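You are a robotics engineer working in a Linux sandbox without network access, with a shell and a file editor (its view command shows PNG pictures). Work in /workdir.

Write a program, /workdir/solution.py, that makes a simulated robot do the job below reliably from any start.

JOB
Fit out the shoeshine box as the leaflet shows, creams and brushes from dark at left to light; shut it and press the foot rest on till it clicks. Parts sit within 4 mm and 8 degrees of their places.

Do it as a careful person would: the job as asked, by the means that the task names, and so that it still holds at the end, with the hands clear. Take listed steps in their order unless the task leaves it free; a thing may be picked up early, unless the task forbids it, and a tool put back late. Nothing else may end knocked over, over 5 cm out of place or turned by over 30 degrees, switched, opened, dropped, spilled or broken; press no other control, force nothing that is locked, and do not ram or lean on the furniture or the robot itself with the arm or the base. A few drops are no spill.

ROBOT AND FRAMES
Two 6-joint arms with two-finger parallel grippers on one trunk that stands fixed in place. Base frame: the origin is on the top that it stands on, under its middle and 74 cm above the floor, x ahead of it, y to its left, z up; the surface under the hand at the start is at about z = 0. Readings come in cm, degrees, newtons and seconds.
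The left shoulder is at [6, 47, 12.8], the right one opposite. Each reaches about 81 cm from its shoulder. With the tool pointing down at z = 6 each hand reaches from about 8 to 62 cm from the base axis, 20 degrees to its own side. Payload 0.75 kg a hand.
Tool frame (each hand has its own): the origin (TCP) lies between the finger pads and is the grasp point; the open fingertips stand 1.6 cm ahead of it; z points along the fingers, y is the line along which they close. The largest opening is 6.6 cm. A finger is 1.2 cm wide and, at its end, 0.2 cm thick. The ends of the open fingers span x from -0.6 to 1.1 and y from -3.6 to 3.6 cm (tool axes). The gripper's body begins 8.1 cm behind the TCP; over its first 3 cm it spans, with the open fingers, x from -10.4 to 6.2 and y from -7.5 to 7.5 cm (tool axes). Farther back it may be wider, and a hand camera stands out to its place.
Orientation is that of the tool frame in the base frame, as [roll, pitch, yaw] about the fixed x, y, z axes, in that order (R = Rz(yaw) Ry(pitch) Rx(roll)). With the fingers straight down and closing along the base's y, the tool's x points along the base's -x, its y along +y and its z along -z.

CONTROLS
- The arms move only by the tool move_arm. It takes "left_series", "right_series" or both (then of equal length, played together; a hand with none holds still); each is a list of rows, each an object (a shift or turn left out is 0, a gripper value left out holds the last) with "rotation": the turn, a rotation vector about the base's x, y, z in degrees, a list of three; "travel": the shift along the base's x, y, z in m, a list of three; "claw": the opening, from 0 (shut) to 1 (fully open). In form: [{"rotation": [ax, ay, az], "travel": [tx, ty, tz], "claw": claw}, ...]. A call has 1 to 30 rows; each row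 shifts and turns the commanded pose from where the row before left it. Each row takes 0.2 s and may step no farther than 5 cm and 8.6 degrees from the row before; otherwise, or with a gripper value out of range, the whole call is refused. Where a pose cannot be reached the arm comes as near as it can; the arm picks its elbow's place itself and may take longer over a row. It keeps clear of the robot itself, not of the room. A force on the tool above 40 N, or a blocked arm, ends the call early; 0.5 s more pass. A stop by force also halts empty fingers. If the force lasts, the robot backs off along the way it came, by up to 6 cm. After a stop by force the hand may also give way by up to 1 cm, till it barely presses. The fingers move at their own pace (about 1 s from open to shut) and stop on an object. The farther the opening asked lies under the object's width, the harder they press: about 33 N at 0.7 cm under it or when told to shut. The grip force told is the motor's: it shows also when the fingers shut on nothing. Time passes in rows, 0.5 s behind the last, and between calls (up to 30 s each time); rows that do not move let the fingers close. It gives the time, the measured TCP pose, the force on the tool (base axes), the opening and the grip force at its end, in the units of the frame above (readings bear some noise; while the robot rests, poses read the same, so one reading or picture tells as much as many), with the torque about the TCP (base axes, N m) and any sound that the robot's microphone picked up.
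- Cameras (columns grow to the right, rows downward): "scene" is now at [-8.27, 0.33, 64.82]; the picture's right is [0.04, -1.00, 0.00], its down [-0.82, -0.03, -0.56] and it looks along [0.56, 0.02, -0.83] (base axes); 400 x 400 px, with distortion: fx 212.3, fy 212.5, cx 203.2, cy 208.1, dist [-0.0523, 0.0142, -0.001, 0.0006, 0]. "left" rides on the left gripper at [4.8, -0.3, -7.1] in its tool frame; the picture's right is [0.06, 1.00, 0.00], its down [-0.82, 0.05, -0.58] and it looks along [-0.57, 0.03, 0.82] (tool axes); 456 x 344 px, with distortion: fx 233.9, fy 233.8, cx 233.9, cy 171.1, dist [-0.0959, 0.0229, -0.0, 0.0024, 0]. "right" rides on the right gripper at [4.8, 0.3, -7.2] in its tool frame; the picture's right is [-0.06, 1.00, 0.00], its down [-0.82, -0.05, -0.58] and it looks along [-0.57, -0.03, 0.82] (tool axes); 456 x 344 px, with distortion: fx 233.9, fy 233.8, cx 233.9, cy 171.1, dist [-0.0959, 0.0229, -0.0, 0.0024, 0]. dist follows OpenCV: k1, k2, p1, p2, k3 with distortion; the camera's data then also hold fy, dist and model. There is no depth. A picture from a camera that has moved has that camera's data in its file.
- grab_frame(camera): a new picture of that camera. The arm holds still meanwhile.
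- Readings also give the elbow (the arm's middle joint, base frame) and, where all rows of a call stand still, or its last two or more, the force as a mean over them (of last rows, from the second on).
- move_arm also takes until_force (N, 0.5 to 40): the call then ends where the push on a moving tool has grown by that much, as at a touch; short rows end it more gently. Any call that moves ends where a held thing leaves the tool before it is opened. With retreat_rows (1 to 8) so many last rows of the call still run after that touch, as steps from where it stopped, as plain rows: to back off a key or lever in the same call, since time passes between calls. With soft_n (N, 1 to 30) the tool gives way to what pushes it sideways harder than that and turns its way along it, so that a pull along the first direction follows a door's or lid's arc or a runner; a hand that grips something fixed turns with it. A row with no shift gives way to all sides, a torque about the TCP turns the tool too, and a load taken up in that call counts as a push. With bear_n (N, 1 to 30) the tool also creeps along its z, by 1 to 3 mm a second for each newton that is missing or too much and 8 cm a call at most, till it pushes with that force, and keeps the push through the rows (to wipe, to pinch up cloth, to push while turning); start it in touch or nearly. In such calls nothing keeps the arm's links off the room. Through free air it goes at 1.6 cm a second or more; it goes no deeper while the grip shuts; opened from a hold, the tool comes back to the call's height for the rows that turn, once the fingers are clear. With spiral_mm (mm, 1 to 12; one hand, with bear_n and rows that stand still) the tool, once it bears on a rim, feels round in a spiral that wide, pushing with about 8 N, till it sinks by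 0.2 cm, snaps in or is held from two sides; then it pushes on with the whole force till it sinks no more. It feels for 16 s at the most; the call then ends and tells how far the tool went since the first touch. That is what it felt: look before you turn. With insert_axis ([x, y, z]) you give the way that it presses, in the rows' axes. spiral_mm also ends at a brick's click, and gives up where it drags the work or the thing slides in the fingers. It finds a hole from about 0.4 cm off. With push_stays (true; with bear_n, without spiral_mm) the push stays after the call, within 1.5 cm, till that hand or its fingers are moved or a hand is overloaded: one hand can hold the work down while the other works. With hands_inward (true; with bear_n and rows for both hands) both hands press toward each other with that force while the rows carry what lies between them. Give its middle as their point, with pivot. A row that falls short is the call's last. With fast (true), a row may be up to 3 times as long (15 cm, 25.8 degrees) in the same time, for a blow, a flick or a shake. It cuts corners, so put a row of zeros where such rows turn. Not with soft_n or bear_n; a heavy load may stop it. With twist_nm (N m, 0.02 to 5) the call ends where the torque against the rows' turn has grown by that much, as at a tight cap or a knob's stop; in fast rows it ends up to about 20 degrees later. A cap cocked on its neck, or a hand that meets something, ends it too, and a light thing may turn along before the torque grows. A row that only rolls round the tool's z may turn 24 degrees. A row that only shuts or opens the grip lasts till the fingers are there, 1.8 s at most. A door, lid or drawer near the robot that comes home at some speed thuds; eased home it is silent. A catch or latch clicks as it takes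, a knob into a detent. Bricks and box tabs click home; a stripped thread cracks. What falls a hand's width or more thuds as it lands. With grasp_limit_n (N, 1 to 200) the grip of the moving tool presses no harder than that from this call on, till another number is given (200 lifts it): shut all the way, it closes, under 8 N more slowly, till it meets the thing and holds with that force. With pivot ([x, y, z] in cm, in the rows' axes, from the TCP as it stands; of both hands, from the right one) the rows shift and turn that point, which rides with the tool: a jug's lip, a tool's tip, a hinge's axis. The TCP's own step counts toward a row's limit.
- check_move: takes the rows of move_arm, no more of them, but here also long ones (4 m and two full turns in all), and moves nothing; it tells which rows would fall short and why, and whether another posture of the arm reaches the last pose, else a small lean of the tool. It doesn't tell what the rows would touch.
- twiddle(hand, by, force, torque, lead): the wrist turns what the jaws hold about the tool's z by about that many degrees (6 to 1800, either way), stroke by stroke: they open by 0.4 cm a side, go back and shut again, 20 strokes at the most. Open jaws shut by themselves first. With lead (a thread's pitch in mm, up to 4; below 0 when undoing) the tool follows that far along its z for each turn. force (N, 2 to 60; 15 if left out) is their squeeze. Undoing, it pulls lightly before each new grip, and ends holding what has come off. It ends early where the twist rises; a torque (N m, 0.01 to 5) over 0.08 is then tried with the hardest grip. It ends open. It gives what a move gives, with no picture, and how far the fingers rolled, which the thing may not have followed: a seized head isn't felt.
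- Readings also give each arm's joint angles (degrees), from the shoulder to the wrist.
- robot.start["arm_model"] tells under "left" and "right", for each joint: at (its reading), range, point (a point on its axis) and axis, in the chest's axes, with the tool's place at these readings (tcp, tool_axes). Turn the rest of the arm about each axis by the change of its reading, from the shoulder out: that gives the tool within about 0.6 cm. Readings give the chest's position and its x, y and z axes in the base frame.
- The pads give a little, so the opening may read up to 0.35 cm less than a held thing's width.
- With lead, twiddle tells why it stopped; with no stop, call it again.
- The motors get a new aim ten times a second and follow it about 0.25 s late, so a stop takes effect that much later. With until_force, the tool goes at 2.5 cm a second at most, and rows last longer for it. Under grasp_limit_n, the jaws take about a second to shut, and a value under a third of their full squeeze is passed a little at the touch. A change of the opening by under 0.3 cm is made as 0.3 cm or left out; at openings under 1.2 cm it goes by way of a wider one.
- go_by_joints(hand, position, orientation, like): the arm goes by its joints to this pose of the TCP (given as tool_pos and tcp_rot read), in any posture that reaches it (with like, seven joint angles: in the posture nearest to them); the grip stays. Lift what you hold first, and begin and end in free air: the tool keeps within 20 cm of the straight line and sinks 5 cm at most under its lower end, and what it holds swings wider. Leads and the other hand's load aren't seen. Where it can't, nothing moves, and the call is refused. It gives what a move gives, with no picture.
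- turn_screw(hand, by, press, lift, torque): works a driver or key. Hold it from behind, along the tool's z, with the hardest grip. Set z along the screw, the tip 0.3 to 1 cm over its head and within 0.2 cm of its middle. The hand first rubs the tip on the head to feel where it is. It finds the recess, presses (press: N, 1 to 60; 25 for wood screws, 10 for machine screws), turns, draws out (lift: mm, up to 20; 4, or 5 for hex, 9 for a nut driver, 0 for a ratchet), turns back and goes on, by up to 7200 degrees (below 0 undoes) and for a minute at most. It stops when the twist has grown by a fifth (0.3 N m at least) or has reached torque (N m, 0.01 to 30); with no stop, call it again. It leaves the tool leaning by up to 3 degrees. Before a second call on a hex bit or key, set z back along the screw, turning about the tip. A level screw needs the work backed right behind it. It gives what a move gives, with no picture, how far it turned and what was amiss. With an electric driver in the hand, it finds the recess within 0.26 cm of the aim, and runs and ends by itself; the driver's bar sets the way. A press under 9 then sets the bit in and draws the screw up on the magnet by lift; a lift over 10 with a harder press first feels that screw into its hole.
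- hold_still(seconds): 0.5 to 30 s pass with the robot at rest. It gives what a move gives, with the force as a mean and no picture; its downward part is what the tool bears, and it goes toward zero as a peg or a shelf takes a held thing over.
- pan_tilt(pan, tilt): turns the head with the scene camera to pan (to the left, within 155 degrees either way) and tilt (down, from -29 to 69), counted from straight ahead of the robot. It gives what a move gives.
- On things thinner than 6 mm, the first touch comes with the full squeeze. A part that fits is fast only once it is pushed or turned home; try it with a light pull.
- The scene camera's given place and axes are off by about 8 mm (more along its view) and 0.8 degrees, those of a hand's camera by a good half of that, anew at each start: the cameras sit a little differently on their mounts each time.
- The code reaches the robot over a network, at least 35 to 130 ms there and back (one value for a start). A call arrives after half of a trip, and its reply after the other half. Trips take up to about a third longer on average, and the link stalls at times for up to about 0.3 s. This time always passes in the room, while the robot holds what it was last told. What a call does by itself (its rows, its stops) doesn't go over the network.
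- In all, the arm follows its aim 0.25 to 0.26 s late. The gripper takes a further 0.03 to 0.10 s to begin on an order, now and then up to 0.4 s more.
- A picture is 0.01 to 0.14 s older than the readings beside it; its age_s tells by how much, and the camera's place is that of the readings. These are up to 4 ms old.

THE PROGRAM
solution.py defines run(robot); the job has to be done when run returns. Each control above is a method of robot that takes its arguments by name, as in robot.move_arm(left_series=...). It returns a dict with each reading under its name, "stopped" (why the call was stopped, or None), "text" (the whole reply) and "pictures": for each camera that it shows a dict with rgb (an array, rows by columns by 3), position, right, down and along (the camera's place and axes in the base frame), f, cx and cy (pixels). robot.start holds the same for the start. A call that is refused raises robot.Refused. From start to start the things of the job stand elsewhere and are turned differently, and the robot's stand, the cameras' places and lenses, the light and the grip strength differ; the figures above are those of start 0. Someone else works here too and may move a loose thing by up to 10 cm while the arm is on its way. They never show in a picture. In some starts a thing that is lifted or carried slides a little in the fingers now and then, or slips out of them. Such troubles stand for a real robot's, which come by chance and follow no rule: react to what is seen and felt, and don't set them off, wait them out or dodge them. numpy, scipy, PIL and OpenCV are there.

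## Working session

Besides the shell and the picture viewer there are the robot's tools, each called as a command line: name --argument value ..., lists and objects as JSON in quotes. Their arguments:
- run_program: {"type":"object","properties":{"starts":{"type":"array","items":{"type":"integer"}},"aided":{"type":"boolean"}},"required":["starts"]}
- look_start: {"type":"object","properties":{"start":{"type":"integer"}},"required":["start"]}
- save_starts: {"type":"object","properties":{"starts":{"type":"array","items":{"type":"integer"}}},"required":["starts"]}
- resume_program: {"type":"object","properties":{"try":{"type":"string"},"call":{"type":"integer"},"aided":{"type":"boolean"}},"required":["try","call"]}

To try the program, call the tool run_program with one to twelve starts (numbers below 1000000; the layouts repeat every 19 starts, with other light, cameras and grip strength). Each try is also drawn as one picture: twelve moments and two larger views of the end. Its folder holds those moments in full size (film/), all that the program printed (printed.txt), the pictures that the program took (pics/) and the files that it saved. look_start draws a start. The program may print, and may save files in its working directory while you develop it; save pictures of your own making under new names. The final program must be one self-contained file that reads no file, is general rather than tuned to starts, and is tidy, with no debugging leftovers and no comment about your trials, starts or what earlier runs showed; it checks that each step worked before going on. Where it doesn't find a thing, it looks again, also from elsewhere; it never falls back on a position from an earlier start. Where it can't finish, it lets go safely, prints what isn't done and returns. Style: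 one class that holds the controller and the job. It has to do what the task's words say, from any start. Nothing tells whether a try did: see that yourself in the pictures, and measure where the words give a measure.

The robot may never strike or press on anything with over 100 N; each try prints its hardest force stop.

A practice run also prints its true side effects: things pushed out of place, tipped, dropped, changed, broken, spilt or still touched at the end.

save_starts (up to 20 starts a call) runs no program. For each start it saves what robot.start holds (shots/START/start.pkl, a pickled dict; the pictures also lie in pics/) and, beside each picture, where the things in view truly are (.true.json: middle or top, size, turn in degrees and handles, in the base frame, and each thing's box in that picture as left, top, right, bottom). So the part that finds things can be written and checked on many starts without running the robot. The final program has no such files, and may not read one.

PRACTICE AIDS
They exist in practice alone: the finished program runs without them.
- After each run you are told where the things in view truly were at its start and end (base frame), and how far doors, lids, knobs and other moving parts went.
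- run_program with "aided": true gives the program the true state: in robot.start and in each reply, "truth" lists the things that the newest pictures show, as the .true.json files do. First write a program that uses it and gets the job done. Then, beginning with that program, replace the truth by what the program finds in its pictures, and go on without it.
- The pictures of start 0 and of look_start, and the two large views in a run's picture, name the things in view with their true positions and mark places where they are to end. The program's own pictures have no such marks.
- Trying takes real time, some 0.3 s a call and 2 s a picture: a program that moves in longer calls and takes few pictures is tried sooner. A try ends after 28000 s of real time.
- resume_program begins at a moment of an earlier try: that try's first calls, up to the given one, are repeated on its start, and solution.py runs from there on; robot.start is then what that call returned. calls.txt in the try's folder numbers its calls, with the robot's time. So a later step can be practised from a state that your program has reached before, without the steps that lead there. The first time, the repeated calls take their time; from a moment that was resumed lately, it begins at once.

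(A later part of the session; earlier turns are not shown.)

```bash
cd /workdir && cat src/a_geo.py src/b_model.py
```

```text
"""Fit out the shoeshine box with two arms.

Lengths are in cm and angles in degrees; poses are 4 x 4 matrices. One Kalman
filter holds the poses of all things and the errors of the arms and cameras.
It is fed by fitting the edges of small solid models to the pictures. Grasps,
hand-overs and paths are searched against the same models.
"""
from collections import Counter
from functools import lru_cache
from types import SimpleNamespace

import cv2
import numpy as np
from scipy.linalg import block_diag
from scipy.spatial import ConvexHull
from scipy.spatial.transform import Rotation

HANDS = ("left", "right")
OTHER = {"left": "right", "right": "left"}
X, Y, Z = np.eye(3)


# ---------------------------------------------------------------- geometry

def pose(rotation=np.eye(3), position=(0, 0, 0)):
    rotation, position = np.asarray(rotation, float), np.asarray(position, float)
    T = np.zeros(np.broadcast_shapes(rotation.shape[:-2], position.shape[:-1]) + (4, 4))
    T[..., :3, :3], T[..., :3, 3], T[..., 3, 3] = rotation, position, 1
    return T


def turn(axis, degrees):
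    """Rotation matrices about the coordinate axis 0, 1 or 2."""
    angle = np.radians(degrees)
    R = np.zeros(np.shape(angle) + (3, 3))
    i, j = (axis + 1) % 3, (axis + 2) % 3
    R[..., axis, axis] = 1
    R[..., i, i] = R[..., j, j] = np.cos(angle)
    R[..., j, i], R[..., i, j] = np.sin(angle), -np.sin(angle)
    return R


def at(x=0.0, y=0.0, z=0.0, yaw=0.0):
    return pose(turn(2, yaw), (x, y, z))


def inv(T):
    R = np.swapaxes(T[..., :3, :3], -1, -2)
    return pose(R, -(R @ T[..., :3, 3:])[..., 0])


def apply(T, points):
    return points @ np.swapaxes(T[..., :3, :3], -1, -2) + T[..., None, :3, 3]


def shifted(T, step):
    return pose(position=step) @ T


def motion(v):
    """The pose of a small motion: a shift and a rotation vector."""
    return pose(Rotation.from_rotvec(v[3:], degrees=True).as_matrix(), v[:3])


def twist(T):
    return np.r_[T[:3, 3], Rotation.from_matrix(T[:3, :3]).as_rotvec(degrees=True)]


def adjoint(T):
    """Carries small motions from the frame T to the frame that T is given in."""
    R, A = T[:3, :3], np.zeros((6, 6))
    A[:3, :3] = A[3:, 3:] = R
    A[:3, 3:] = np.radians(np.cross(T[:3, 3], R.T).T)
    return A


def spread(doubt, frame=at()):
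    """The covariance of small motions whose parts are independent in the given frame."""
    root = adjoint(frame) * np.array(doubt)
    return root @ root.T


def unit(v):
    return v / np.maximum(norm(v), 1e-9)[..., None]


def norm(v):
    return np.linalg.norm(v, axis=-1)


def angle_between(a, b):
    return np.degrees(np.arccos(np.clip((unit(a) * unit(b)).sum(-1), -1, 1)))


# -------------------------------------------------------------- kinematics

CRANK = 11.23  # the elbow sits this far ahead of the upper arm's beam


def arm_geometry(model, chest):
    """Link lengths and joint ranges; the listed third joint does not move."""
    points, moving = np.array(model["point"]), [0, 1, 3, 4, 5, 6]
    return SimpleNamespace(
        shoulder=points[1] + chest, upper=norm(points[3] - points[1]),
        fore=norm(points[5] - points[3]), hand=norm(model["tcp"] - points[5]),
        low=np.array(model["range"])[moving, 0], high=np.array(model["range"])[moving, 1])


def links(arm, q):
    """Poses of the upper arm, the forearm and the tool for joint angles q."""
    R1 = turn(2, q[..., 0]) @ turn(1, q[..., 1])
    R2 = R1 @ turn(1, q[..., 2] - 90)
    R3 = R2 @ turn(0, q[..., 3]) @ turn(1, q[..., 4]) @ turn(0, q[..., 5]) @ turn(1, 90)
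    elbow = arm.shoulder + arm.upper * R1 @ turn(1, CRANK)[:, 2]
    tip = elbow + arm.fore * R2[..., 0] + arm.hand * R3[..., 2]
    return pose(R1, arm.shoulder), pose(R2, elbow), pose(R3, tip)


def solve(arm, T):
    """Joint angles for tool poses, with the elbow up and the wrist bent down."""
    wrist = T[..., :3, 3] - arm.hand * T[..., :3, 2] - arm.shoulder
    azimuth = np.degrees(np.arctan2(wrist[..., 1], wrist[..., 0]))
    cosine = (norm(wrist) ** 2 - arm.upper ** 2 - arm.fore ** 2) / (2 * arm.upper * arm.fore)
    bend = np.arccos(np.clip(cosine, -1, 1))
    slope = (np.arctan2(norm(wrist[..., :2]), wrist[..., 2])
             - np.arctan2(arm.fore * np.sin(bend), arm.upper + arm.fore * np.cos(bend)))
    shoulder, elbow = np.degrees(slope) - CRANK, np.degrees(bend) + CRANK
    forearm = turn(2, azimuth) @ turn(1, shoulder + elbow - 90)
    M = np.swapaxes(forearm, -1, -2) @ T[..., :3, :3] @ turn(1, -90)
    hand = (np.arctan2(M[..., 1, 0], -M[..., 2, 0]), np.arccos(np.clip(M[..., 0, 0], -1, 1)),
            np.arctan2(M[..., 0, 1], M[..., 0, 2]))
    return np.stack([azimuth, shoulder, elbow, *np.degrees(hand)], -1)


# ------------------------------------------------------------ solid models

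(BLUE, TABLE, WOOD, PALE, BLACK, BROWN, WHITE, CREAM, GREY, RED, ORANGE, BRASS,
 CARD, HOLE, ROBOT) = range(15)
UNKNOWN = -1
BOARD_TOP = 0.9


def solid(corners, colour, form="hull", step=0.4):
    """A convex body: its planes, and samples of its edges with both face normals."""
    corners = np.array(corners, float)
    hull = ConvexHull(corners)
    planes, face = np.unique(np.round(hull.equations, 5) + 0.0, axis=0, return_inverse=True)
    normals, samples = planes[face.ravel(), :3], []
    for i, (triangle, neighbours) in enumerate(zip(hull.simplices, hull.neighbors)):
        for k, j in enumerate(neighbours):
            if j > i and normals[i] @ normals[j] < 0.9999:
                a, b = corners[np.delete(triangle, k)]
                count = max(1, round(norm(b - a) / step))
                samples += [(a + (b - a) * (n + 0.5) / count, unit(b - a), normals[i], normals[j])
                            for n in range(count)]
    low, high = corners.min(0), corners.max(0)
    return SimpleNamespace(planes=planes, samples=np.array(samples), colour=colour, form=form,
                           triangles=corners[hull.simplices], normals=normals,
                           centre=(low + high) / 2, half=(high - low) / 2,
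                           radius=norm(corners - (low + high) / 2).max())


def span(a):
    return (-a, a) if np.isscalar(a) else a


def spots(xs, ys, zs):
    return [(x, y, z) for x in xs for y in ys for z in zs]


def block(x, y, z, colour, step=0.4):
    return solid(spots(span(x), span(y), span(z)), colour, "block", step)


def drum(radius, z, colour, x=0.0, y=0.0, bevels=(0.0, 0.0)):
    low, high = bevels
    rings = [(radius - low, z[0]), (radius, z[0] + low), (radius, z[1] - high), (radius - high, z[1])]
    corners = [(x + r * np.cos(a), y + r * np.sin(a), h)
               for a in np.radians(range(0, 360, 15)) for r, h in rings]
    return solid(corners, colour, "drum")


def shape(solids, painted=()):
    """A rigid body of several solids; painted ones are seen but have no bulk."""
    low = np.min([s.centre - s.half for s in solids], 0)
    high = np.max([s.centre + s.half for s in solids], 0)
    seen = [*solids, *painted]
    return SimpleNamespace(solids=solids, seen=seen, samples=np.vstack([s.samples for s in seen]),
                           corners=np.unique(np.vstack([s.triangles for s in solids]).reshape(-1, 3), axis=0),
                           centre=(low + high) / 2, half=(high - low) / 2)


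def ribs(x, y, z, along):
    """The two ribs of a groove for a divider that runs along x or y."""
    sides = (np.array([-0.85, -0.35]), np.array([0.35, 0.85]))
    if along == "x":
        return [block(x, y + side, z, PALE) for side in sides]
    return [block(x + side, y, z, PALE) for side in sides]


def box_shape():
    z, rib = (0.8, 7.4), (0.8, 4.8)
    return shape(
        [block(8.4, 12.9, (0, 0.8), WOOD), block((-8.4, -7.5), 12.9, z, WOOD),
         block((7.5, 8.4), 12.9, z, WOOD), block(7.5, (-12.9, -12), z, WOOD),
         block(7.5, (12, 12.9), z, WOOD), block(2.8, (-15.9, -12.9), (0, 4), WOOD),
         block(5.5, (12.9, 16.5), (0, 3), WOOD),
         *ribs(0, (-12, -11.3), rib, "y"), *ribs(0, (11.3, 12), rib, "y"),
         *ribs((6.8, 7.5), 0, rib, "x"), *ribs((-7.5, -6.8), 4, rib, "x"),
         *ribs((-7.5, -6.8), -4, rib, "x")],
        [block(1.6, (-15.15, -14.55), (3.9, 4.01), HOLE),
         *(drum(0.65, (2.9, 3.01), HOLE, x, 14.9) for x in (-3.2, 3.2))])


def jar_shape(colour):
    return shape([drum(2.29, (0, 0.9), colour, bevels=(0.12, 0)), drum(2.32, (0.9, 3.0), PALE),
                  drum(2.29, (3.0, 3.7), colour), drum(2.35, (3.7, 5.2), colour, bevels=(0, 0.1))])


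def brush_shape(colour, bristles):
    bulges = 0.45 * unit(np.array(spots(*[(-1, 0, 1)] * 3)))
    back = (np.array(spots((-1.55, 1.55), (-4.55, 4.55), (2.22, 2.95)))[:, None] + bulges).reshape(-1, 3)
    return shape([solid(back, colour, "block"), block(1.63, 4.7, (0, 1.77), bristles)])


def foot_shape():
    outline = ((1.2, -5.65), (1.76, -5.1), (2.55, 2.4), (1.94, 4.56), (0.63, 5.65))
    plate = [(s * x, y, z) for s in (-1, 1) for x, y in outline for z in (1.6, 2.1)]
    return shape([block(2, (-3.6, 3.35), (0, 1.6), GREY), solid(plate, GREY),
                  block(1.9, (-2.25, -1.75), (2.1, 2.7), GREY)])


def horn_shape():
    outline = ((1.5, 0), (1.5, 2.9), (0.89, 9.9), (0.38, 10.5))
    return shape([solid([(s * x, y, z) for s in (-1, 1) for y in (-0.2, 0.2)
                         for x, z in outline], RED)])


def leaflet_shape():
    sheet = apply(pose(turn(1, -28), (8.7, 0, 0.2)),
                  np.array([(x, y, z) for x in span(0.2) for y in span(21) for z in (0, 29.7)]))
    struts = [[(x, y + d, z) for x, z in ((8.5, 0.3), (-7.5, 0.3), (-1.8, 19.5)) for d in (-0.15, 0.15)]
              for y in (-12.5, 12.5)]
    return shape([solid(sheet, CARD, "slab", step=1), block(9.65, 21, (0, 0.3), CARD, step=1),
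                  *(solid(strut, CARD, step=1) for strut in struts)])


def divider_stand(at_y):
    return shape([block(x, (y - 0.5, y + 0.5), (0, 1.1), PALE)
                  for x in ((-1.02, -0.35), (0.35, 1.02)) for y in (-at_y, at_y)])


SHAPES = {
    "table": shape([block((-12, 69), 72, (-3, 0), TABLE, step=50)]),
    "board": shape([block(16.5, 43, (0, BOARD_TOP), BLUE, step=1)]),
    "leaflet": leaflet_shape(),
    "box": box_shape(),
    "lid": shape([block(8.4, 12.9, (0.55, 1.25), WOOD), block(7.4, 11.9, (0, 0.55), WOOD),
                  block(2, 3.45, (1.25, 4.45), WOOD),
                  *(drum(0.37, (4.45, 5.5), BRASS, 0, y, (0, 0.1)) for y in (-2, 2))]),
    "long divider": shape([block(0.3, 11.9, (0, 4), PALE), *ribs((0.3, 1), 0, (0, 3.9), "x"),
                           *ribs((-1, -0.3), 4, (0, 3.9), "x"),
                           *ribs((-1, -0.3), -4, (0, 3.9), "x")]),
    "short divider": shape([block(0.3, 3.5, (0, 4), PALE)]),
    "black cream": jar_shape(BLACK),
    "brown cream": jar_shape(BROWN),
    "white cream": jar_shape(WHITE),
    "black brush": brush_shape(BLACK, BLACK),
    "cream brush": brush_shape(CREAM, PALE),
    "foot rest": foot_shape(),
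    "dauber": shape([drum(0.6, (0, 6.2), ORANGE), drum(1.24, (6.23, 7.52), ORANGE),
                     drum(1.19, (7.52, 9.1), GREY, bevels=(0, 0.22))]),
    "shoe horn": horn_shape(),
}
STANDS = {
    "long divider": divider_stand(9.5),
    "short divider": divider_stand(2.5),
    "dauber": shape([drum(1.3, (0, 2), PALE)]),
    "shoe horn": shape([block(2.3, 1, (0, 2.1), PALE)]),
}
# Room that is left alone: over the board while things on it are unknown, and the table beside it.
OVER_BOARD = shape([block(16.5, 43, (0, 11.5), UNKNOWN, step=50)])
BESIDE_BOARD = shape([block(25, y, (0, 7), UNKNOWN, step=50) for y in ((-80, -49), (49, 80))])

# Sections of a finger: z, the range in x, and the range in y from its tip's pad outward.
FINGER = np.array([(1.6, -0.11, 0.89, 0.0, 0.15), (-4.4, -2.3, 2.1, 0.62, 2.75),
                   (-8.1, -2.3, 2.1, 0.3, 2.2)])
PINCH = np.array([0.35, 0, 1.1])  # the middle of the fingers' hold, in the tool frame
TIP = np.array([0.39, 0, 1.6])
WIDEST = 6.61
PALM = (((-2, 2), (-7.5, 7.5), (-10.3, -8.1)), ((-10.4, -2), (-2.4, 2.4), (-13, -8.3)),
        ((2, 6.2), (-1.6, 1.6), (-11, -8.3)), ((-3, 3), (-3, 3), (-22, -10.3)))
UPPER_ARM = (((-2.3, 2.3), (-3, 3), (5, 32.3)), ((1, 8.2), (-5, 5), (27.7, 32.3)))
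FOREARM = (((0, 30), (-2.7, 2.7), (-2.5, 2.5)), ((-1.5, 7), (-5.2, 5.2), (-1.6, 1.6)))


@lru_cache(maxsize=256)
def fingers_shape(width, grown=0.0, sections=3):
    """The fingers at an opening, in the tool frame."""
    sections = FINGER[:sections] + grown * np.array([1, -1, 1, -1, 1])
    fingers = [solid([(x, side * (width / 2 + y), z) for z, *s in sections for x in s[:2] for y in s[2:]],
                     ROBOT, step=0.25) for side in (-1, 1)]
    knuckles = [block((0, 2.75), side * (width / 2 + np.array([1, 4.5])), (-7, -4.05), ROBOT) for side in (-1, 1)]
    return shape(fingers, knuckles if grown else ())


@lru_cache(maxsize=16)
def link_shape(blocks, grown=0.0):
    return shape([block(*(np.add(side, (-grown, grown)) for side in sides), ROBOT, step=50)
                  for sides in blocks])


def filling(blocks):
    """Balls (x, y, z, radius) that fill some blocks, with small ones along their edges."""
    balls = []
    for sides in blocks:
        low, high = np.array(sides, float).T
        radius = (high - low).min() / 2
        axes = [np.linspace(a + radius, b - radius, max(2, int((b - a) / radius / 1.3 + 0.3)))
                if b - a > 2.6 * radius else [(a + b) / 2] for a, b in zip(low, high)]
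        balls += [(*centre, 1.1 * radius) for centre in spots(*axes)]
        core = block(*np.add(sides, (0.6, -0.6)), ROBOT, step=3)
        balls += [(*centre, 0.8) for centre in core.samples[:, 0]]
    return np.array(balls)


def finger_filling():
    """Balls along the finger on the +y side, its pad at y = 0."""
    balls = []
    for z in (1.5, 1.1, 0.6, 0.1, -0.5, -1.1, -1.8, -2.6, -3.5, -4.4, -5.6, -7):
        x0, x1, y0, y1 = (np.interp(-z, -FINGER[:, 0], column) for column in FINGER[:, 1:].T)
        radius = (y1 - y0) / 2
        balls += [(x, y0 + radius, z, radius) for x in np.linspace(x0 + radius, x1 - radius, 3)]
        balls += [(x, y1 - 0.08, z, 0.08) for x in (x0 + 0.08, x1 - 0.08)]
    return np.array(balls)


FINGER_BALLS, PALM_BALLS = finger_filling(), filling(PALM)
UPPER_BALLS, FORE_BALLS = filling(UPPER_ARM), filling(FOREARM)


def finger_balls(width):
    """The balls of both fingers, one set for each opening given."""
    finger = FINGER_BALLS + np.asarray(width)[..., None, None] * (0, 0.5, 0, 0)
    return np.concatenate([finger, finger * (1, -1, 1, 1)], -2)


def distance(body, points):
    """Signed distance of points from a solid; for a hull, a lower bound of it."""
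    if body.form in ("hull", "slab"):
        d = points @ body.planes[:, :3].T + body.planes[:, 3]
    else:
        d = np.abs(points - body.centre) - body.half
    if body.form == "hull":
        return d.max(-1)
    if body.form == "drum":
        d = np.c_[norm(points[:, :2] - body.centre[:2]) - body.half[0], d[:, 2]]
    return norm(np.maximum(d, 0)) + np.minimum(d.max(-1), 0)


def clearance(obstacles, poses, balls, limit):
    """For each pose, the room (up to limit) between its balls and a list of (shape, pose)."""
    centres = apply(poses, balls[..., :3])
    points = centres.reshape(-1, 3)
    radii = np.broadcast_to(balls[..., 3], centres.shape[:-1]).ravel()
    room = np.full(len(points), float(limit))
    columns, reach = np.ascontiguousarray(points.T), radii + limit
    for body, T in obstacles:
        centre, half = apply(T, body.centre)[0], np.abs(T[:3, :3]) @ body.half
        near = np.nonzero(np.abs(columns[2] - centre[2]) < half[2] + reach)[0]
        for k in (1, 0):
            near = near[np.abs(columns[k, near] - centre[k]) < half[k] + reach[near]]
        local, size, far = (points[near] - T[:3, 3]) @ T[:3, :3], radii[near], reach[near]
        for part in body.solids if len(near) else ():
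            k = part.half.argmin()
            close = np.nonzero(np.abs(local[:, k] - part.centre[k]) < part.half[k] + far)[0]
            gap = distance(part, local[close]) - size[close]
            room[near[close]] = np.minimum(room[near[close]], gap)
    return room.reshape(centres.shape[:-1]).min(-1)
```

```bash
cd /workdir && cat src/c_vision.py src/d_find.py
```

```text
# ------------------------------------------------------------------ vision

# Log colours are handled as brightness and two opponent hues.
OPPONENT = np.array([(1 / 3, 1 / 3, 1 / 3), (0.9, 0, -0.9), (-0.6, 1.2, -0.6)], np.float32).T
DARK_OFFSET = 14
NEAR = 19  # pixels to a cm from which on a thing counts as near
GLOSS = 1.0  # how much brighter a black face may look where it mirrors a light
# For each colour: the mean of these three, their spread, and how the first hue changes
# with the brightness. The last row is for UNKNOWN.
COLOURS = np.array([
    (4.71, -0.26, 0.02, 0.25, 0.06, 0.025, -0.02),
    (5.13, 0.38, 0.11, 0.31, 0.11, 0.04, -0.35),
    (4.34, 0.66, -0.02, 0.47, 0.16, 0.04, -0.28),
    (4.70, 0.50, 0.12, 0.52, 0.10, 0.035, -0.28),
    (4.00, 0.09, 0.01, 0.52, 0.09, 0.03, -0.03),
    (4.70, 0.66, -0.05, 0.39, 0.14, 0.07, -0.55),
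    (5.40, 0.02, 0.02, 0.22, 0.06, 0.025, -0.22),
    (5.33, 0.12, 0.05, 0.20, 0.06, 0.025, -0.43),
    (3.80, 0.06, 0.01, 0.46, 0.08, 0.025, -0.05),
    (4.19, 1.20, -0.60, 0.30, 0.20, 0.12, -0.15),
    (4.60, 0.79, 0.13, 0.35, 0.10, 0.04, -0.20),
    (4.10, 1.20, 0.40, 0.50, 0.30, 0.22, -0.04),
    (5.04, 0.10, 0.03, 0.40, 0.08, 0.03, -0.15),
    (3.50, 0.80, -0.02, 0.55, 0.20, 0.06, -0.10),
    (3.67, 0.11, 0.03, 0.60, 0.10, 0.03, -0.02),
    (4.70, 0.25, 0.04, 0.70, 0.40, 0.12, 0.00)], np.float32)


def camera(picture):
    rgb = picture["rgb"].astype(np.float32) + DARK_OFFSET
    grey = rgb.mean(2)
    smooth = (cv2.GaussianBlur(grey, (0, 0), 0.5)[..., None]
              + cv2.GaussianBlur(rgb - grey[..., None], (0, 0), 0.9))
    axes = Rotation.from_matrix(np.c_[picture["right"], picture["down"], picture["along"]])
    return SimpleNamespace(
        image=np.maximum(smooth, 5), size=np.array(grey.shape[::-1]), tint=np.zeros(3),
        focal=np.array([picture["f"], picture.get("fy", picture["f"])]),
        middle=np.array([picture["cx"], picture["cy"]]),
        lens=np.array(picture.get("dist", np.zeros(5)), float),
        given=pose(axes.as_matrix(), picture["position"]))


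def halved(cam):
    """The picture at half its resolution, for things so near that the models are too coarse."""
    image = cv2.resize(cam.image, None, fx=0.5, fy=0.5, interpolation=cv2.INTER_AREA)
    return SimpleNamespace(image=image, size=cam.size // 2, focal=cam.focal / 2, middle=cam.middle / 2 - 0.25,
                           lens=cam.lens)


def distort(cam, m):
    k1, k2, p1, p2, k3 = cam.lens
    x, y = m[..., 0], m[..., 1]
    r2 = np.minimum(x * x + y * y, 4)
    radial = 1 + r2 * (k1 + r2 * (k2 + r2 * k3))
    return np.stack([x * radial + 2 * p1 * x * y + p2 * (r2 + 2 * x * x),
                     y * radial + 2 * p2 * x * y + p1 * (r2 + 2 * y * y)], -1)


def project(cam, points):
    return distort(cam, points[..., :2] / np.maximum(points[..., 2:], 0.5)) * cam.focal + cam.middle


def rays(cam, pixels):
    m = wanted = (pixels - cam.middle) / cam.focal
    for _ in range(5):
        m = m + wanted - distort(cam, m)
    return unit(np.c_[m, np.ones(len(m))])


def in_picture(cam, points, margin=3):
    pixels = project(cam, points)
    return (points[..., 2] > 2) & ((pixels > margin) & (pixels < cam.size - 1 - margin)).all(-1)


def cast(items, directions):
    """Distance, colour and normal where rays first meet a list of (shape, pose)."""
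    depth = np.full(len(directions), 1e3)
    colour, normal = np.full(len(directions), UNKNOWN), np.zeros((len(directions), 3))
    for body, T in items:
        eye, R = inv(T)[:3, 3], T[:3, :3]
        among = rays_near(directions, apply(T, body.centre)[0], norm(body.half))
        local = directions[among] @ R
        for part in body.seen if len(among) else ():
            near = rays_near(local, part.centre - eye, part.radius)
            if not len(near):
                continue
            rate = local[near] @ part.planes[:, :3].T + 1e-12
            t = -(part.planes[:, :3] @ eye + part.planes[:, 3]) / rate
            entries = np.where(rate < 0, t, -1e9)
            first, index = entries.max(1), among[near]
            hit = (first > 0) & (first < np.where(rate > 0, t, 1e9).min(1)) & (first < depth[index])
            index = index[hit]
            depth[index], colour[index] = first[hit], part.colour
            normal[index] = part.planes[entries[hit].argmax(1), :3] @ R.T
    return depth, colour, normal


def rays_near(directions, centre, radius):
    along = directions @ centre
    return np.nonzero((centre @ centre - along ** 2 < radius ** 2) & (along > -radius))[0]


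def trace(cam, body, T, others):
    """The edges of a body that should show: points, pixels, normals, colours, Jacobian."""
    point, direction, face_a, face_b = np.swapaxes(body.samples, 0, 1)
    to_eye = inv(T)[:3, 3] - point
    a, b = (face_a * to_eye).sum(1), (face_b * to_eye).sum(1)
    crease = (a > 0) & (b > 0) & ((face_a * face_b).sum(1) < 0.6)
    keep = ((a * b < 0) | crease) & in_picture(cam, apply(T, point))
    point, direction = point[keep], direction[keep]
    seen = apply(T, point)
    pixel = project(cam, seen)
    rates = np.stack([project(cam, apply(T, point + 0.01 * e)) - pixel for e in np.eye(3)], -1) * 100
    tangent = np.einsum("nij,nj->ni", rates, direction)
    normal = unit(tangent)[:, ::-1] * (-1, 1)
    sides = rays(cam, np.r_[pixel - 0.3 * normal, pixel + 0.3 * normal])
    depth, colour, facing = (v.reshape(2, len(pixel), *v.shape[1:])
                             for v in cast([(body, T), *others], sides))
    shows = ((colour[0] != colour[1]) | ((facing[0] * facing[1]).sum(1) < 0.8)
             | (np.abs(depth[0] - depth[1]) > 0.6))
    nearer, farther = np.sort(depth, 0) - norm(seen)
    slack = 0.15 + 0.005 * norm(seen)
    keep = (shows & (farther > -slack) & (nearer < slack) & (nearer > -slack - 0.6 * (a * b < 0)[keep])
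            & (norm(tangent) > 0.25 * cam.focal[0] / norm(seen)))
    if body.seen[0].colour != ROBOT:
        colour[(colour == ROBOT) & (depth > norm(seen) + 3)] = UNKNOWN
        keep &= (colour != ROBOT).all(0)
    slope = np.einsum("nij,ni->nj", rates, normal)
    return SimpleNamespace(pixel=pixel[keep], normal=normal[keep], colour=colour[:, keep],
                           length=norm(tangent[keep]),
                           jacobian=np.c_[slope, np.radians(np.cross(point, slope))][keep])


def contrasts(cam, edges, reach):
    """How strongly the expected change of colour shows at offsets across each edge."""
    offsets = np.arange(-reach - 1, reach + 1.01, 0.5)
    profile = 0
    for aside in (-1.2, 0, 1.2):
        start = edges.pixel + aside * edges.normal[:, ::-1] * (1, -1)
        p = (start[:, None] + offsets[:, None] * edges.normal[:, None]).astype(np.float32)
        profile += cv2.remap(cam.image, p[..., 0], p[..., 1], cv2.INTER_LINEAR,
                             borderMode=cv2.BORDER_REPLICATE) / 3
    profile = (np.log(profile) if reach > 5 else profile / profile.mean(1, keepdims=True)) @ OPPONENT
    change = 0.5 * (profile[:, 4:] - profile[:, :-4]) + profile[:, 3:-1] - profile[:, 1:-3]
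    a, b = edges.colour
    expected, size = COLOURS[b, :3] - COLOURS[a, :3], norm(change)
    known = (a != UNKNOWN) & (b != UNKNOWN) & (norm(expected) > 0.38)
    shining = expected + np.outer(1 * (b == BLACK) - (a == BLACK), (GLOSS, 0, 0))
    match = np.einsum("nok,snk->sno", change, unit(np.array([expected, shining]))).max(0)
    contrast = np.where(known[:, None], 0.8 * np.maximum(match, 0) + 0.2 * size * (match > -0.3 * size), size)
    return offsets[2:-2], contrast, np.where(known, 1.0, 0.6) * np.minimum(edges.length * 0.1, 1)


def saturate(contrast):
    return contrast ** 2 / (contrast ** 2 + 0.04)


def search(J, offsets, contrast, weight, rounds=5, tries=1200):
    """Cross-entropy search for the best fit, with a unit Gaussian prior."""
    gain = saturate(contrast)
    gain = ((gain - 0.7 * gain.mean(1, keepdims=True)) * weight[:, None]).astype(np.float32)
    random, mean, spread = np.random.default_rng(0), np.zeros(6), np.eye(6)
    for _ in range(rounds):
        u = np.r_[[mean], random.multivariate_normal(mean, spread, tries)]
        blur = max(1.0, 0.5 * np.sqrt(((J @ spread) * J).sum(1).mean()))
        index = np.clip(np.round((u @ J.T - offsets[0]) * 2).astype(int), 0, len(offsets) - 1)
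        score = cv2.GaussianBlur(gain, (0, 0), blur, sigmaY=0.01)[np.arange(len(J)), index].sum(1)
        best = u[np.argsort(0.15 * (u ** 2).sum(1) - 100 * score / (weight.sum() + 10))[:tries // 25]]
        mean, spread = best.mean(0), 1.3 * np.cov(best.T) + 1e-6 * np.eye(6)
    return mean


def refine(J, offsets, contrast, weight, u, widths):
    """Robust least squares onto the nearest contrast peaks; gives the data's information."""
    a, b, c = contrast[:, :-2], contrast[:, 1:-1], contrast[:, 2:]
    is_peak = (b > a) & (b >= c)
    order = np.argsort(-b * is_peak, 1)[:, :5]
    place = offsets[1:-1] + 0.25 * (a - c) / np.minimum(a - 2 * b + c, -1e-6) * is_peak
    place, height = (np.take_along_axis(v, order, 1) for v in (place, saturate(b * is_peak)))
    step = np.zeros(6)
    for width in widths:
        share = height * np.exp(-0.5 * ((place - (J @ step)[:, None]) / width) ** 2)
        share *= (weight / (3 * width ** 2) / (share.sum(1) + 0.15))[:, None]
        information = (J.T * share.sum(1)) @ J
        step = np.linalg.solve(information + np.eye(6), J.T @ (share * place).sum(1) - u)
    found = (height * np.exp(-0.5 * (place - (J @ step)[:, None]) ** 2)).max(1)
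    return u + step, information, found


def learnt(covariance, H, root, u, information):
    """The change of a state and its new covariance after a fit of the motion root @ u, whose slopes are H."""
    gain = covariance @ H.T @ np.linalg.inv(root).T
    return gain @ u, covariance - gain @ (np.eye(6) - np.linalg.inv(np.eye(6) + information)) @ gain.T


def align(cam, body, T, covariance, others):
    """Fit a body, expected at pose T in the camera's frame, to the picture's edges.

    The result's small motion is root @ u, where u has a unit Gaussian prior."""
    values, vectors = np.linalg.eigh(covariance)
    root, u = vectors * np.sqrt(np.maximum(values, 1e-10)), np.zeros(6)
    edges = trace(cam, body, T, others)
    if len(edges.pixel) < 12:
        return None
    if np.median(edges.length) > NEAR and body.seen[0].colour != ROBOT:
        return align(halved(cam), body, T, covariance, others)
    J = edges.jacobian @ root
    doubt = np.percentile(norm(J), 80)
    if doubt > 1.5:
        u = search(J, *contrasts(cam, edges, int(min(3 * doubt + 4, 40))))
    for reach, widths in ((6, (2.2, 2.2, 1.6, 1.6, 1.2)), (4, (1.5, 1.2, 1, 0.8, 0.8, 0.8)))[int(doubt < 0.7):]:
        if u.any():
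            edges = trace(cam, body, T @ motion(root @ u), others)
        if len(edges.pixel) < 12:
            return None
        offsets, contrast, weight = contrasts(cam, edges, reach)
        u, information, edges.found = refine(edges.jacobian @ root, offsets, contrast, weight, u, widths)
    return SimpleNamespace(root=root, u=u, information=information, pose=T @ motion(root @ u),
                           quality=edges.found @ weight / weight.sum(), amount=weight.sum(), edges=edges)


# ---------------------------------------------------------- finding things

# The rounds of a search: the stride as a share of the body's size, the samples on it, the poses kept.
ROUNDS = ((0.16, 60, 40), (0.09, 100, 24), (0.05, 150, 12), (0.025, 250, 6), (0, 400, 1))


def grid(low, high, step):
    return np.stack(np.meshgrid(*(np.arange(a, b, step) for a, b in zip(low, high))), -1).reshape(-1, 2)


def misfit(cam, pixels, colour):
    """How the colours at some pixels differ from the expected ones, and the usual spread of that."""
    column, row = np.round(pixels).astype(int).T
    error = np.log(cam.image[row, column]) @ OPPONENT - COLOURS[colour, :3]
    error[:, 1] -= COLOURS[colour, 6] * error[:, 0]
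    return error - cam.tint, COLOURS[colour, 3:6]


def likelihood(cam, pixels, colour):
    """Log density of the colours at some pixels, with a floor for whatever is not modelled."""
    error, usual = misfit(cam, pixels, colour)
    return np.log(np.exp(-0.5 * ((error / usual) ** 2).sum(-1)) / usual.prod(-1) + 12)


def seen_from(view, items):
    return [(body, T) for (body, _), T in zip(items, inv(view) @ np.array([T for _, T in items]))]


def balance(cam, items):
    """Estimate the picture's exposure and colour cast from the things that are known."""
    pixels = grid((4, 4), cam.size - 4, 8)
    colour = cast(items, rays(cam, pixels))[1]
    known = (colour != UNKNOWN) & (colour != ROBOT)
    for slack in (3, 2, 1.5, 1):
        error, usual = misfit(cam, pixels[known], colour[known])
        weight = np.exp(-0.5 * ((error / usual / slack) ** 2).sum(1))[:, None] / usual ** 2
        prior = 30 / np.array([0.25, 0.07, 0.02]) ** 2
        cam.tint = cam.tint + ((weight * error).sum(0) - prior * cam.tint) / (weight.sum(0) + prior)


def evidence(cam, body, T, others):
    """Compare the picture with and without a body.

    Gives the mean gain in log likelihood, the number of pixels, and the share of it that shows."""
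    points = apply(T, body.corners)
    pixels = np.clip(project(cam, points), 0, cam.size - 1)
    low, high = pixels.min(0), pixels.max(0)
    step = max(1, round(np.sqrt(np.prod(high - low) / 1200)))
    pixels = grid(np.ceil(low), high, step)
    directions = rays(cam, pixels)
    depth, colour, _ = cast([(body, T)], directions)
    pixels, directions, depth, colour = (v[colour != UNKNOWN] for v in (pixels, directions, depth, colour))
    behind, other, _ = cast(others, directions)
    shows = depth < behind + 0.05
    gain = likelihood(cam, pixels[shows], colour[shows]) - likelihood(cam, pixels[shows], other[shows])
    inside = in_picture(cam, apply(T, body.samples[::3, 0]), 0).mean()
    return SimpleNamespace(gain=gain.sum() / (len(gain) + 1), pixels=len(gain) * step ** 2,
                           share=inside * len(gain) / (len(shows) + 1))


def sight(cam, view, others):
    """A picture taken from a pose, with what is known to be in it, in the camera's frame.

    For every second pixel it tells how much better each colour explains it than the known things do."""
    balance(cam, others)
    pixels = grid((0, 0), cam.size, 2)
    directions = rays(cam, pixels)
    depth, colour, _ = cast(others, directions)
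    gains = np.array([likelihood(cam, pixels, each) for each in range(ROBOT)]) - likelihood(cam, pixels, colour)
    return SimpleNamespace(cam=cam, view=view, others=others, directions=directions, depth=depth,
                           gains=gains * (colour != ROBOT))


def skin(body, random, count=500):
    """Evenly spread points on a body's surface, with their normals and colours."""
    triangles, normals = (np.vstack([getattr(s, key) for s in body.solids]) for key in ("triangles", "normals"))
    colours = np.concatenate([[s.colour] * len(s.normals) for s in body.solids])
    areas = norm(np.cross(triangles[:, 1] - triangles[:, 0], triangles[:, 2] - triangles[:, 0]))
    k = random.choice(len(areas), count, p=areas / areas.sum())
    points = np.einsum("nk,nkj->nj", random.dirichlet((1, 1, 1), count), triangles[k])
    bare = np.min([distance(s, points + 0.05 * normals[k]) for s in body.solids], 0) > 0
    return SimpleNamespace(points=points[bare], normals=normals[k][bare], colours=colours[k][bare])


def colour_scores(seen, surface, poses, count):
    """How much of a picture a body would explain at each of many poses."""
    poses = inv(seen.view) @ poses
    points = apply(poses, surface.points[:count])
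    ranges = norm(points)
    facing = -(surface.normals[:count] @ np.swapaxes(poses[:, :3, :3], 1, 2) * points).sum(-1) / ranges
    cells = np.round(project(seen.cam, points) / 2).astype(int)
    size = (seen.cam.size + 1) // 2
    inside = ((cells >= 0) & (cells < size)).all(-1) & (points[..., 2] > 2)
    cells = (cells[..., 1] * size[0] + cells[..., 0]) * inside
    shows = inside & (ranges < seen.depth[cells] + 0.8) & (facing > 0)
    return (seen.gains[surface.colours[:count], cells] * shows * facing / ranges ** 2).mean(1)


def guesses(seen, surface, attitudes_of, ground, random):
    """Random poses that put a body where the picture has its colours; it lies on z = 0, as if on the ground."""
    eye, directions = seen.view[:3, 3], seen.directions @ seen.view[:3, :3].T
    floors = ground(eye + seen.depth[:, None] * directions, 6)
    weights = np.maximum(seen.gains - 1, 0)[surface.colours[:30]].mean(0) * np.isfinite(floors) + 1e-12
    seeds = random.choice(len(weights), 5000, p=weights / weights.sum())
    poses = pose(turn(2, random.uniform(0, 360, len(seeds)))) @ random.choice(attitudes_of, len(seeds))
    anchors = apply(poses, random.choice(surface.points, (len(seeds), 1)))[:, 0]
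    reach = (anchors[:, 2] + np.maximum(floors[seeds], 0) - eye[2]) / np.minimum(directions[seeds, 2], -0.05)
    return shifted(poses, (eye + reach[:, None] * directions[seeds] - anchors) * (1, 1, 0))


def candidates(sights, body, rests, ground, count, free=False):
    """The likeliest poses of a body in some attitudes on the ground; if free, it may lean in any way."""
    random, size = np.random.default_rng(0), norm(body.half)
    surface = skin(body, random)
    poses = np.vstack([guesses(seen, surface, rests, ground, random) for seen in sights])
    for stride, samples, kept in np.repeat(ROUNDS, [1 + 2 * free] * 4 + [1], 0):
        centres = apply(poses, body.centre[None])[:, 0]
        floors = ground(centres, 0)
        laid = shifted(poses, np.maximum(floors, 0)[:, None] * Z)
        costs = -sum(colour_scores(seen, surface, laid, int(samples)) for seen in sights)
        marks = np.c_[centres, 0.3 * np.abs(poses[:, :3, :3] @ body.half)]
        best = spaced(marks, np.where(np.isfinite(floors) & (costs < 0), costs, np.inf), max(kept, count), 0.3 * size)
        if not stride or not len(best):
            return laid[best[:count]]
        steps = random.normal(size=(30, len(best), 6)) * stride * (np.arange(30) > 0)[:, None, None]
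        poses = displaced(body, poses[best], steps * (size, size, size * free, 80 * free, 80 * free, 80))


@lru_cache(maxsize=None)
def rests_of(kind):
    """The poses in which a part can lie on the plane z = 0; half of them are upright."""
    body = SHAPES[kind]
    planes = np.unique(np.round(ConvexHull(body.corners).equations, 3) + 0.0, axis=0)
    gaps = planes[:, :3] @ body.centre + planes[:, 3]
    feet = body.centre - gaps[:, None] * planes[:, :3]
    outside = (feet @ planes[:, :3].T + planes[:, 3] + 0.01 > 0).sum(1) > 1
    rests = [pose(Rotation.align_vectors(-Z, plane[:3])[0].as_matrix(), -plane[3] * Z) for plane in planes[~outside]]
    return np.array(rests + [at()] * len(rests))


def displaced(body, T, steps):
    """The poses of a body after shifts and turns about its middle, given in the base's axes."""
    centre = apply(T, body.centre[None])[..., 0, :]
    turns = Rotation.from_rotvec(steps[..., 3:].reshape(-1, 3), degrees=True).as_matrix()
    turned = pose(turns.reshape(*steps.shape[:-1], 3, 3)) @ shifted(T, -centre)
    return shifted(turned, centre + steps[..., :3]).reshape(-1, 4, 4)


def turned_round(body, T):
    return displaced(body, T, np.array([0, 0, 0, 0, 0, 180]))[0]


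def apart(body, first, second):
    """How far two poses of a body differ, leaving aside turns in which it looks the same."""
    return norm(apply(first, body.corners)[:, None] - apply(second, body.corners)).min(1).max()


def polish(seen, body, T):
    """Slide a body to where its outline covers most of what is unexplained."""
    W, size = inv(seen.view), norm(body.half)
    cells = rays_near(seen.directions, apply(W @ T, body.centre)[0], 1.3 * size)
    cells = np.random.default_rng(0).permutation(cells)[:5000]

    def covered(place):
        depth, colour, _ = cast([(body, W @ place)], seen.directions[cells])
        return seen.gains[colour, cells] @ ((colour != UNKNOWN) & (depth < seen.depth[cells] + 0.5))

    best, stride, ways = covered(T), 0.1, np.diag([size, size, 0, 0, 0, 60])[[0, 1, 5]]
    for _ in range(20):
        trials = displaced(body, T, np.r_[ways, -ways] * stride)
        scores = [covered(trial) for trial in trials]
        if max(scores) > best:
            best, T = max(scores), trials[np.argmax(scores)]
        elif stride < 0.03:
            break
        else:
            stride /= 2
    return T


def spaced(marks, costs, count, gap):
    """The indices of some cheap choices whose marks lie apart."""
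    costs, chosen = costs.copy(), []
    while len(chosen) < count and np.isfinite(costs.min()):
        chosen.append(costs.argmin())
        costs[norm(marks - marks[chosen[-1]]) < gap] = np.inf
    return np.array(chosen, int)


def lying(body, T, doubt):
    """The covariance of a body's pose from its doubt along and about the base's axes."""
    return spread(doubt, inv(T) @ at(*apply(T, body.centre)[0]))


def judge(seen, body, rest, doubt=None):
    """Fit a body near a pose in the base frame, and rate the fit by its edges and its colours."""
    slack = 0.3 + 0.03 * norm(body.half)
    covariance = lying(body, rest, doubt or (slack, slack, 0.3, 1.2, 1.2, 4))
    fit = align(seen.cam, body, inv(seen.view) @ rest, covariance, seen.others)
    if fit:
        fit.rest, fit.place, fit.seen = rest, seen.view @ fit.pose, evidence(seen.cam, body, fit.pose, seen.others)
        fit.score = fit.quality ** 2 * np.clip(fit.seen.gain + 0.5, 0, 4) * np.sqrt(fit.seen.pixels)
    return fit


def find(seen, body, rests, ground):
    """The best fit of a body that rests somewhere in a picture, tried both ways round."""
    fits, size = [], norm(body.half)
    for rank, T in enumerate(candidates([seen], body, rests, ground, 3)):
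        for rest in (T, turned_round(body, T)):
            fits.append(judge(seen, body, polish(seen, body, rest) if size > 20 or not rank else rest))
    return max(filter(None, fits), key=lambda fit: fit.score, default=None)


def judge_together(sights, body, T, ground, free):
    """Fit a body near a pose to several pictures, and rate it by all of them and by how well it lies."""
    doubt = np.array((0.4, 0.4, 0.4, 5, 5, 5) if free else (0.4, 0.4, 0.02, 0.2, 0.2, 5))
    blur = (0.08, 0.08, 0.08, 0.5, 0.5, 0.5)
    for share in (1, 0.5):
        covariance = lying(body, T, share * doubt)
        for seen in sights:
            fit = align(seen.cam, body, inv(seen.view) @ T, covariance + lying(body, T, blur), seen.others)
            if fit and fit.quality > 0.25:
                step, covariance = learnt(covariance, np.eye(6), fit.root, fit.u, fit.information)
                T = T @ motion(step)
    fits = [fit for seen in sights if (fit := judge(seen, body, T, blur)) and fit.seen.pixels > 40]
    good = [fit.score for fit in fits if fit.quality > 0.38 and fit.seen.gain > 0.3 and fit.seen.share > 0.3]
    corners = apply(T, body.corners)
    sunk = (ground(corners, 0) - corners[:, 2]).max() > 0.3
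    prior = 0.5 if sunk else 0.85 if free else 1.1 if T[2, 2] > 0.99 else 1
    return SimpleNamespace(rest=T, place=T, score=prior * sum(fit.score for fit in fits), views=len(fits),
                           promising=sum(good) > 15, sure=len(good) > 1 and sum(good) > 30)


def find_together(sights, body, rests, ground):
    """The best fit to several pictures of a body that may have fallen in any way."""
    leans = Rotation.random(300, random_state=0).as_matrix()
    leans = pose(leans, np.outer(np.linspace(0, 3, 300) - (leans[:, 2] @ body.corners.T).min(1), Z))
    flips = at(*body.centre) @ pose([np.eye(3), *(turn(axis, 180) for axis in range(3))]) @ at(*-body.centre)
    fits = []
    for free, starts in ((False, rests), (True, leans))[:1 + (len(rests) > 1)]:
        for T in candidates(sights, body, starts, ground, 4, free):
            twins = [T, turned_round(body, T), *(T @ flips[1:] if len(rests) > 1 else ())]
            fits += [judge_together(sights, body, twin, ground, free) for k, twin in enumerate(twins)
                     if all(apart(body, twin, other) > 0.3 for other in twins[:k])]
    return max(fits, key=lambda fit: fit.score, default=None)


def convincing(fit, kind, strictness=1.0):
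    least = 0.33 if kind == "leaflet" else 0.3 + 0.1 * strictness
    return (bool(fit) and fit.quality > least and fit.seen.gain > 0.3 and fit.seen.share > 0.55
            and fit.score > 20 * strictness)
```

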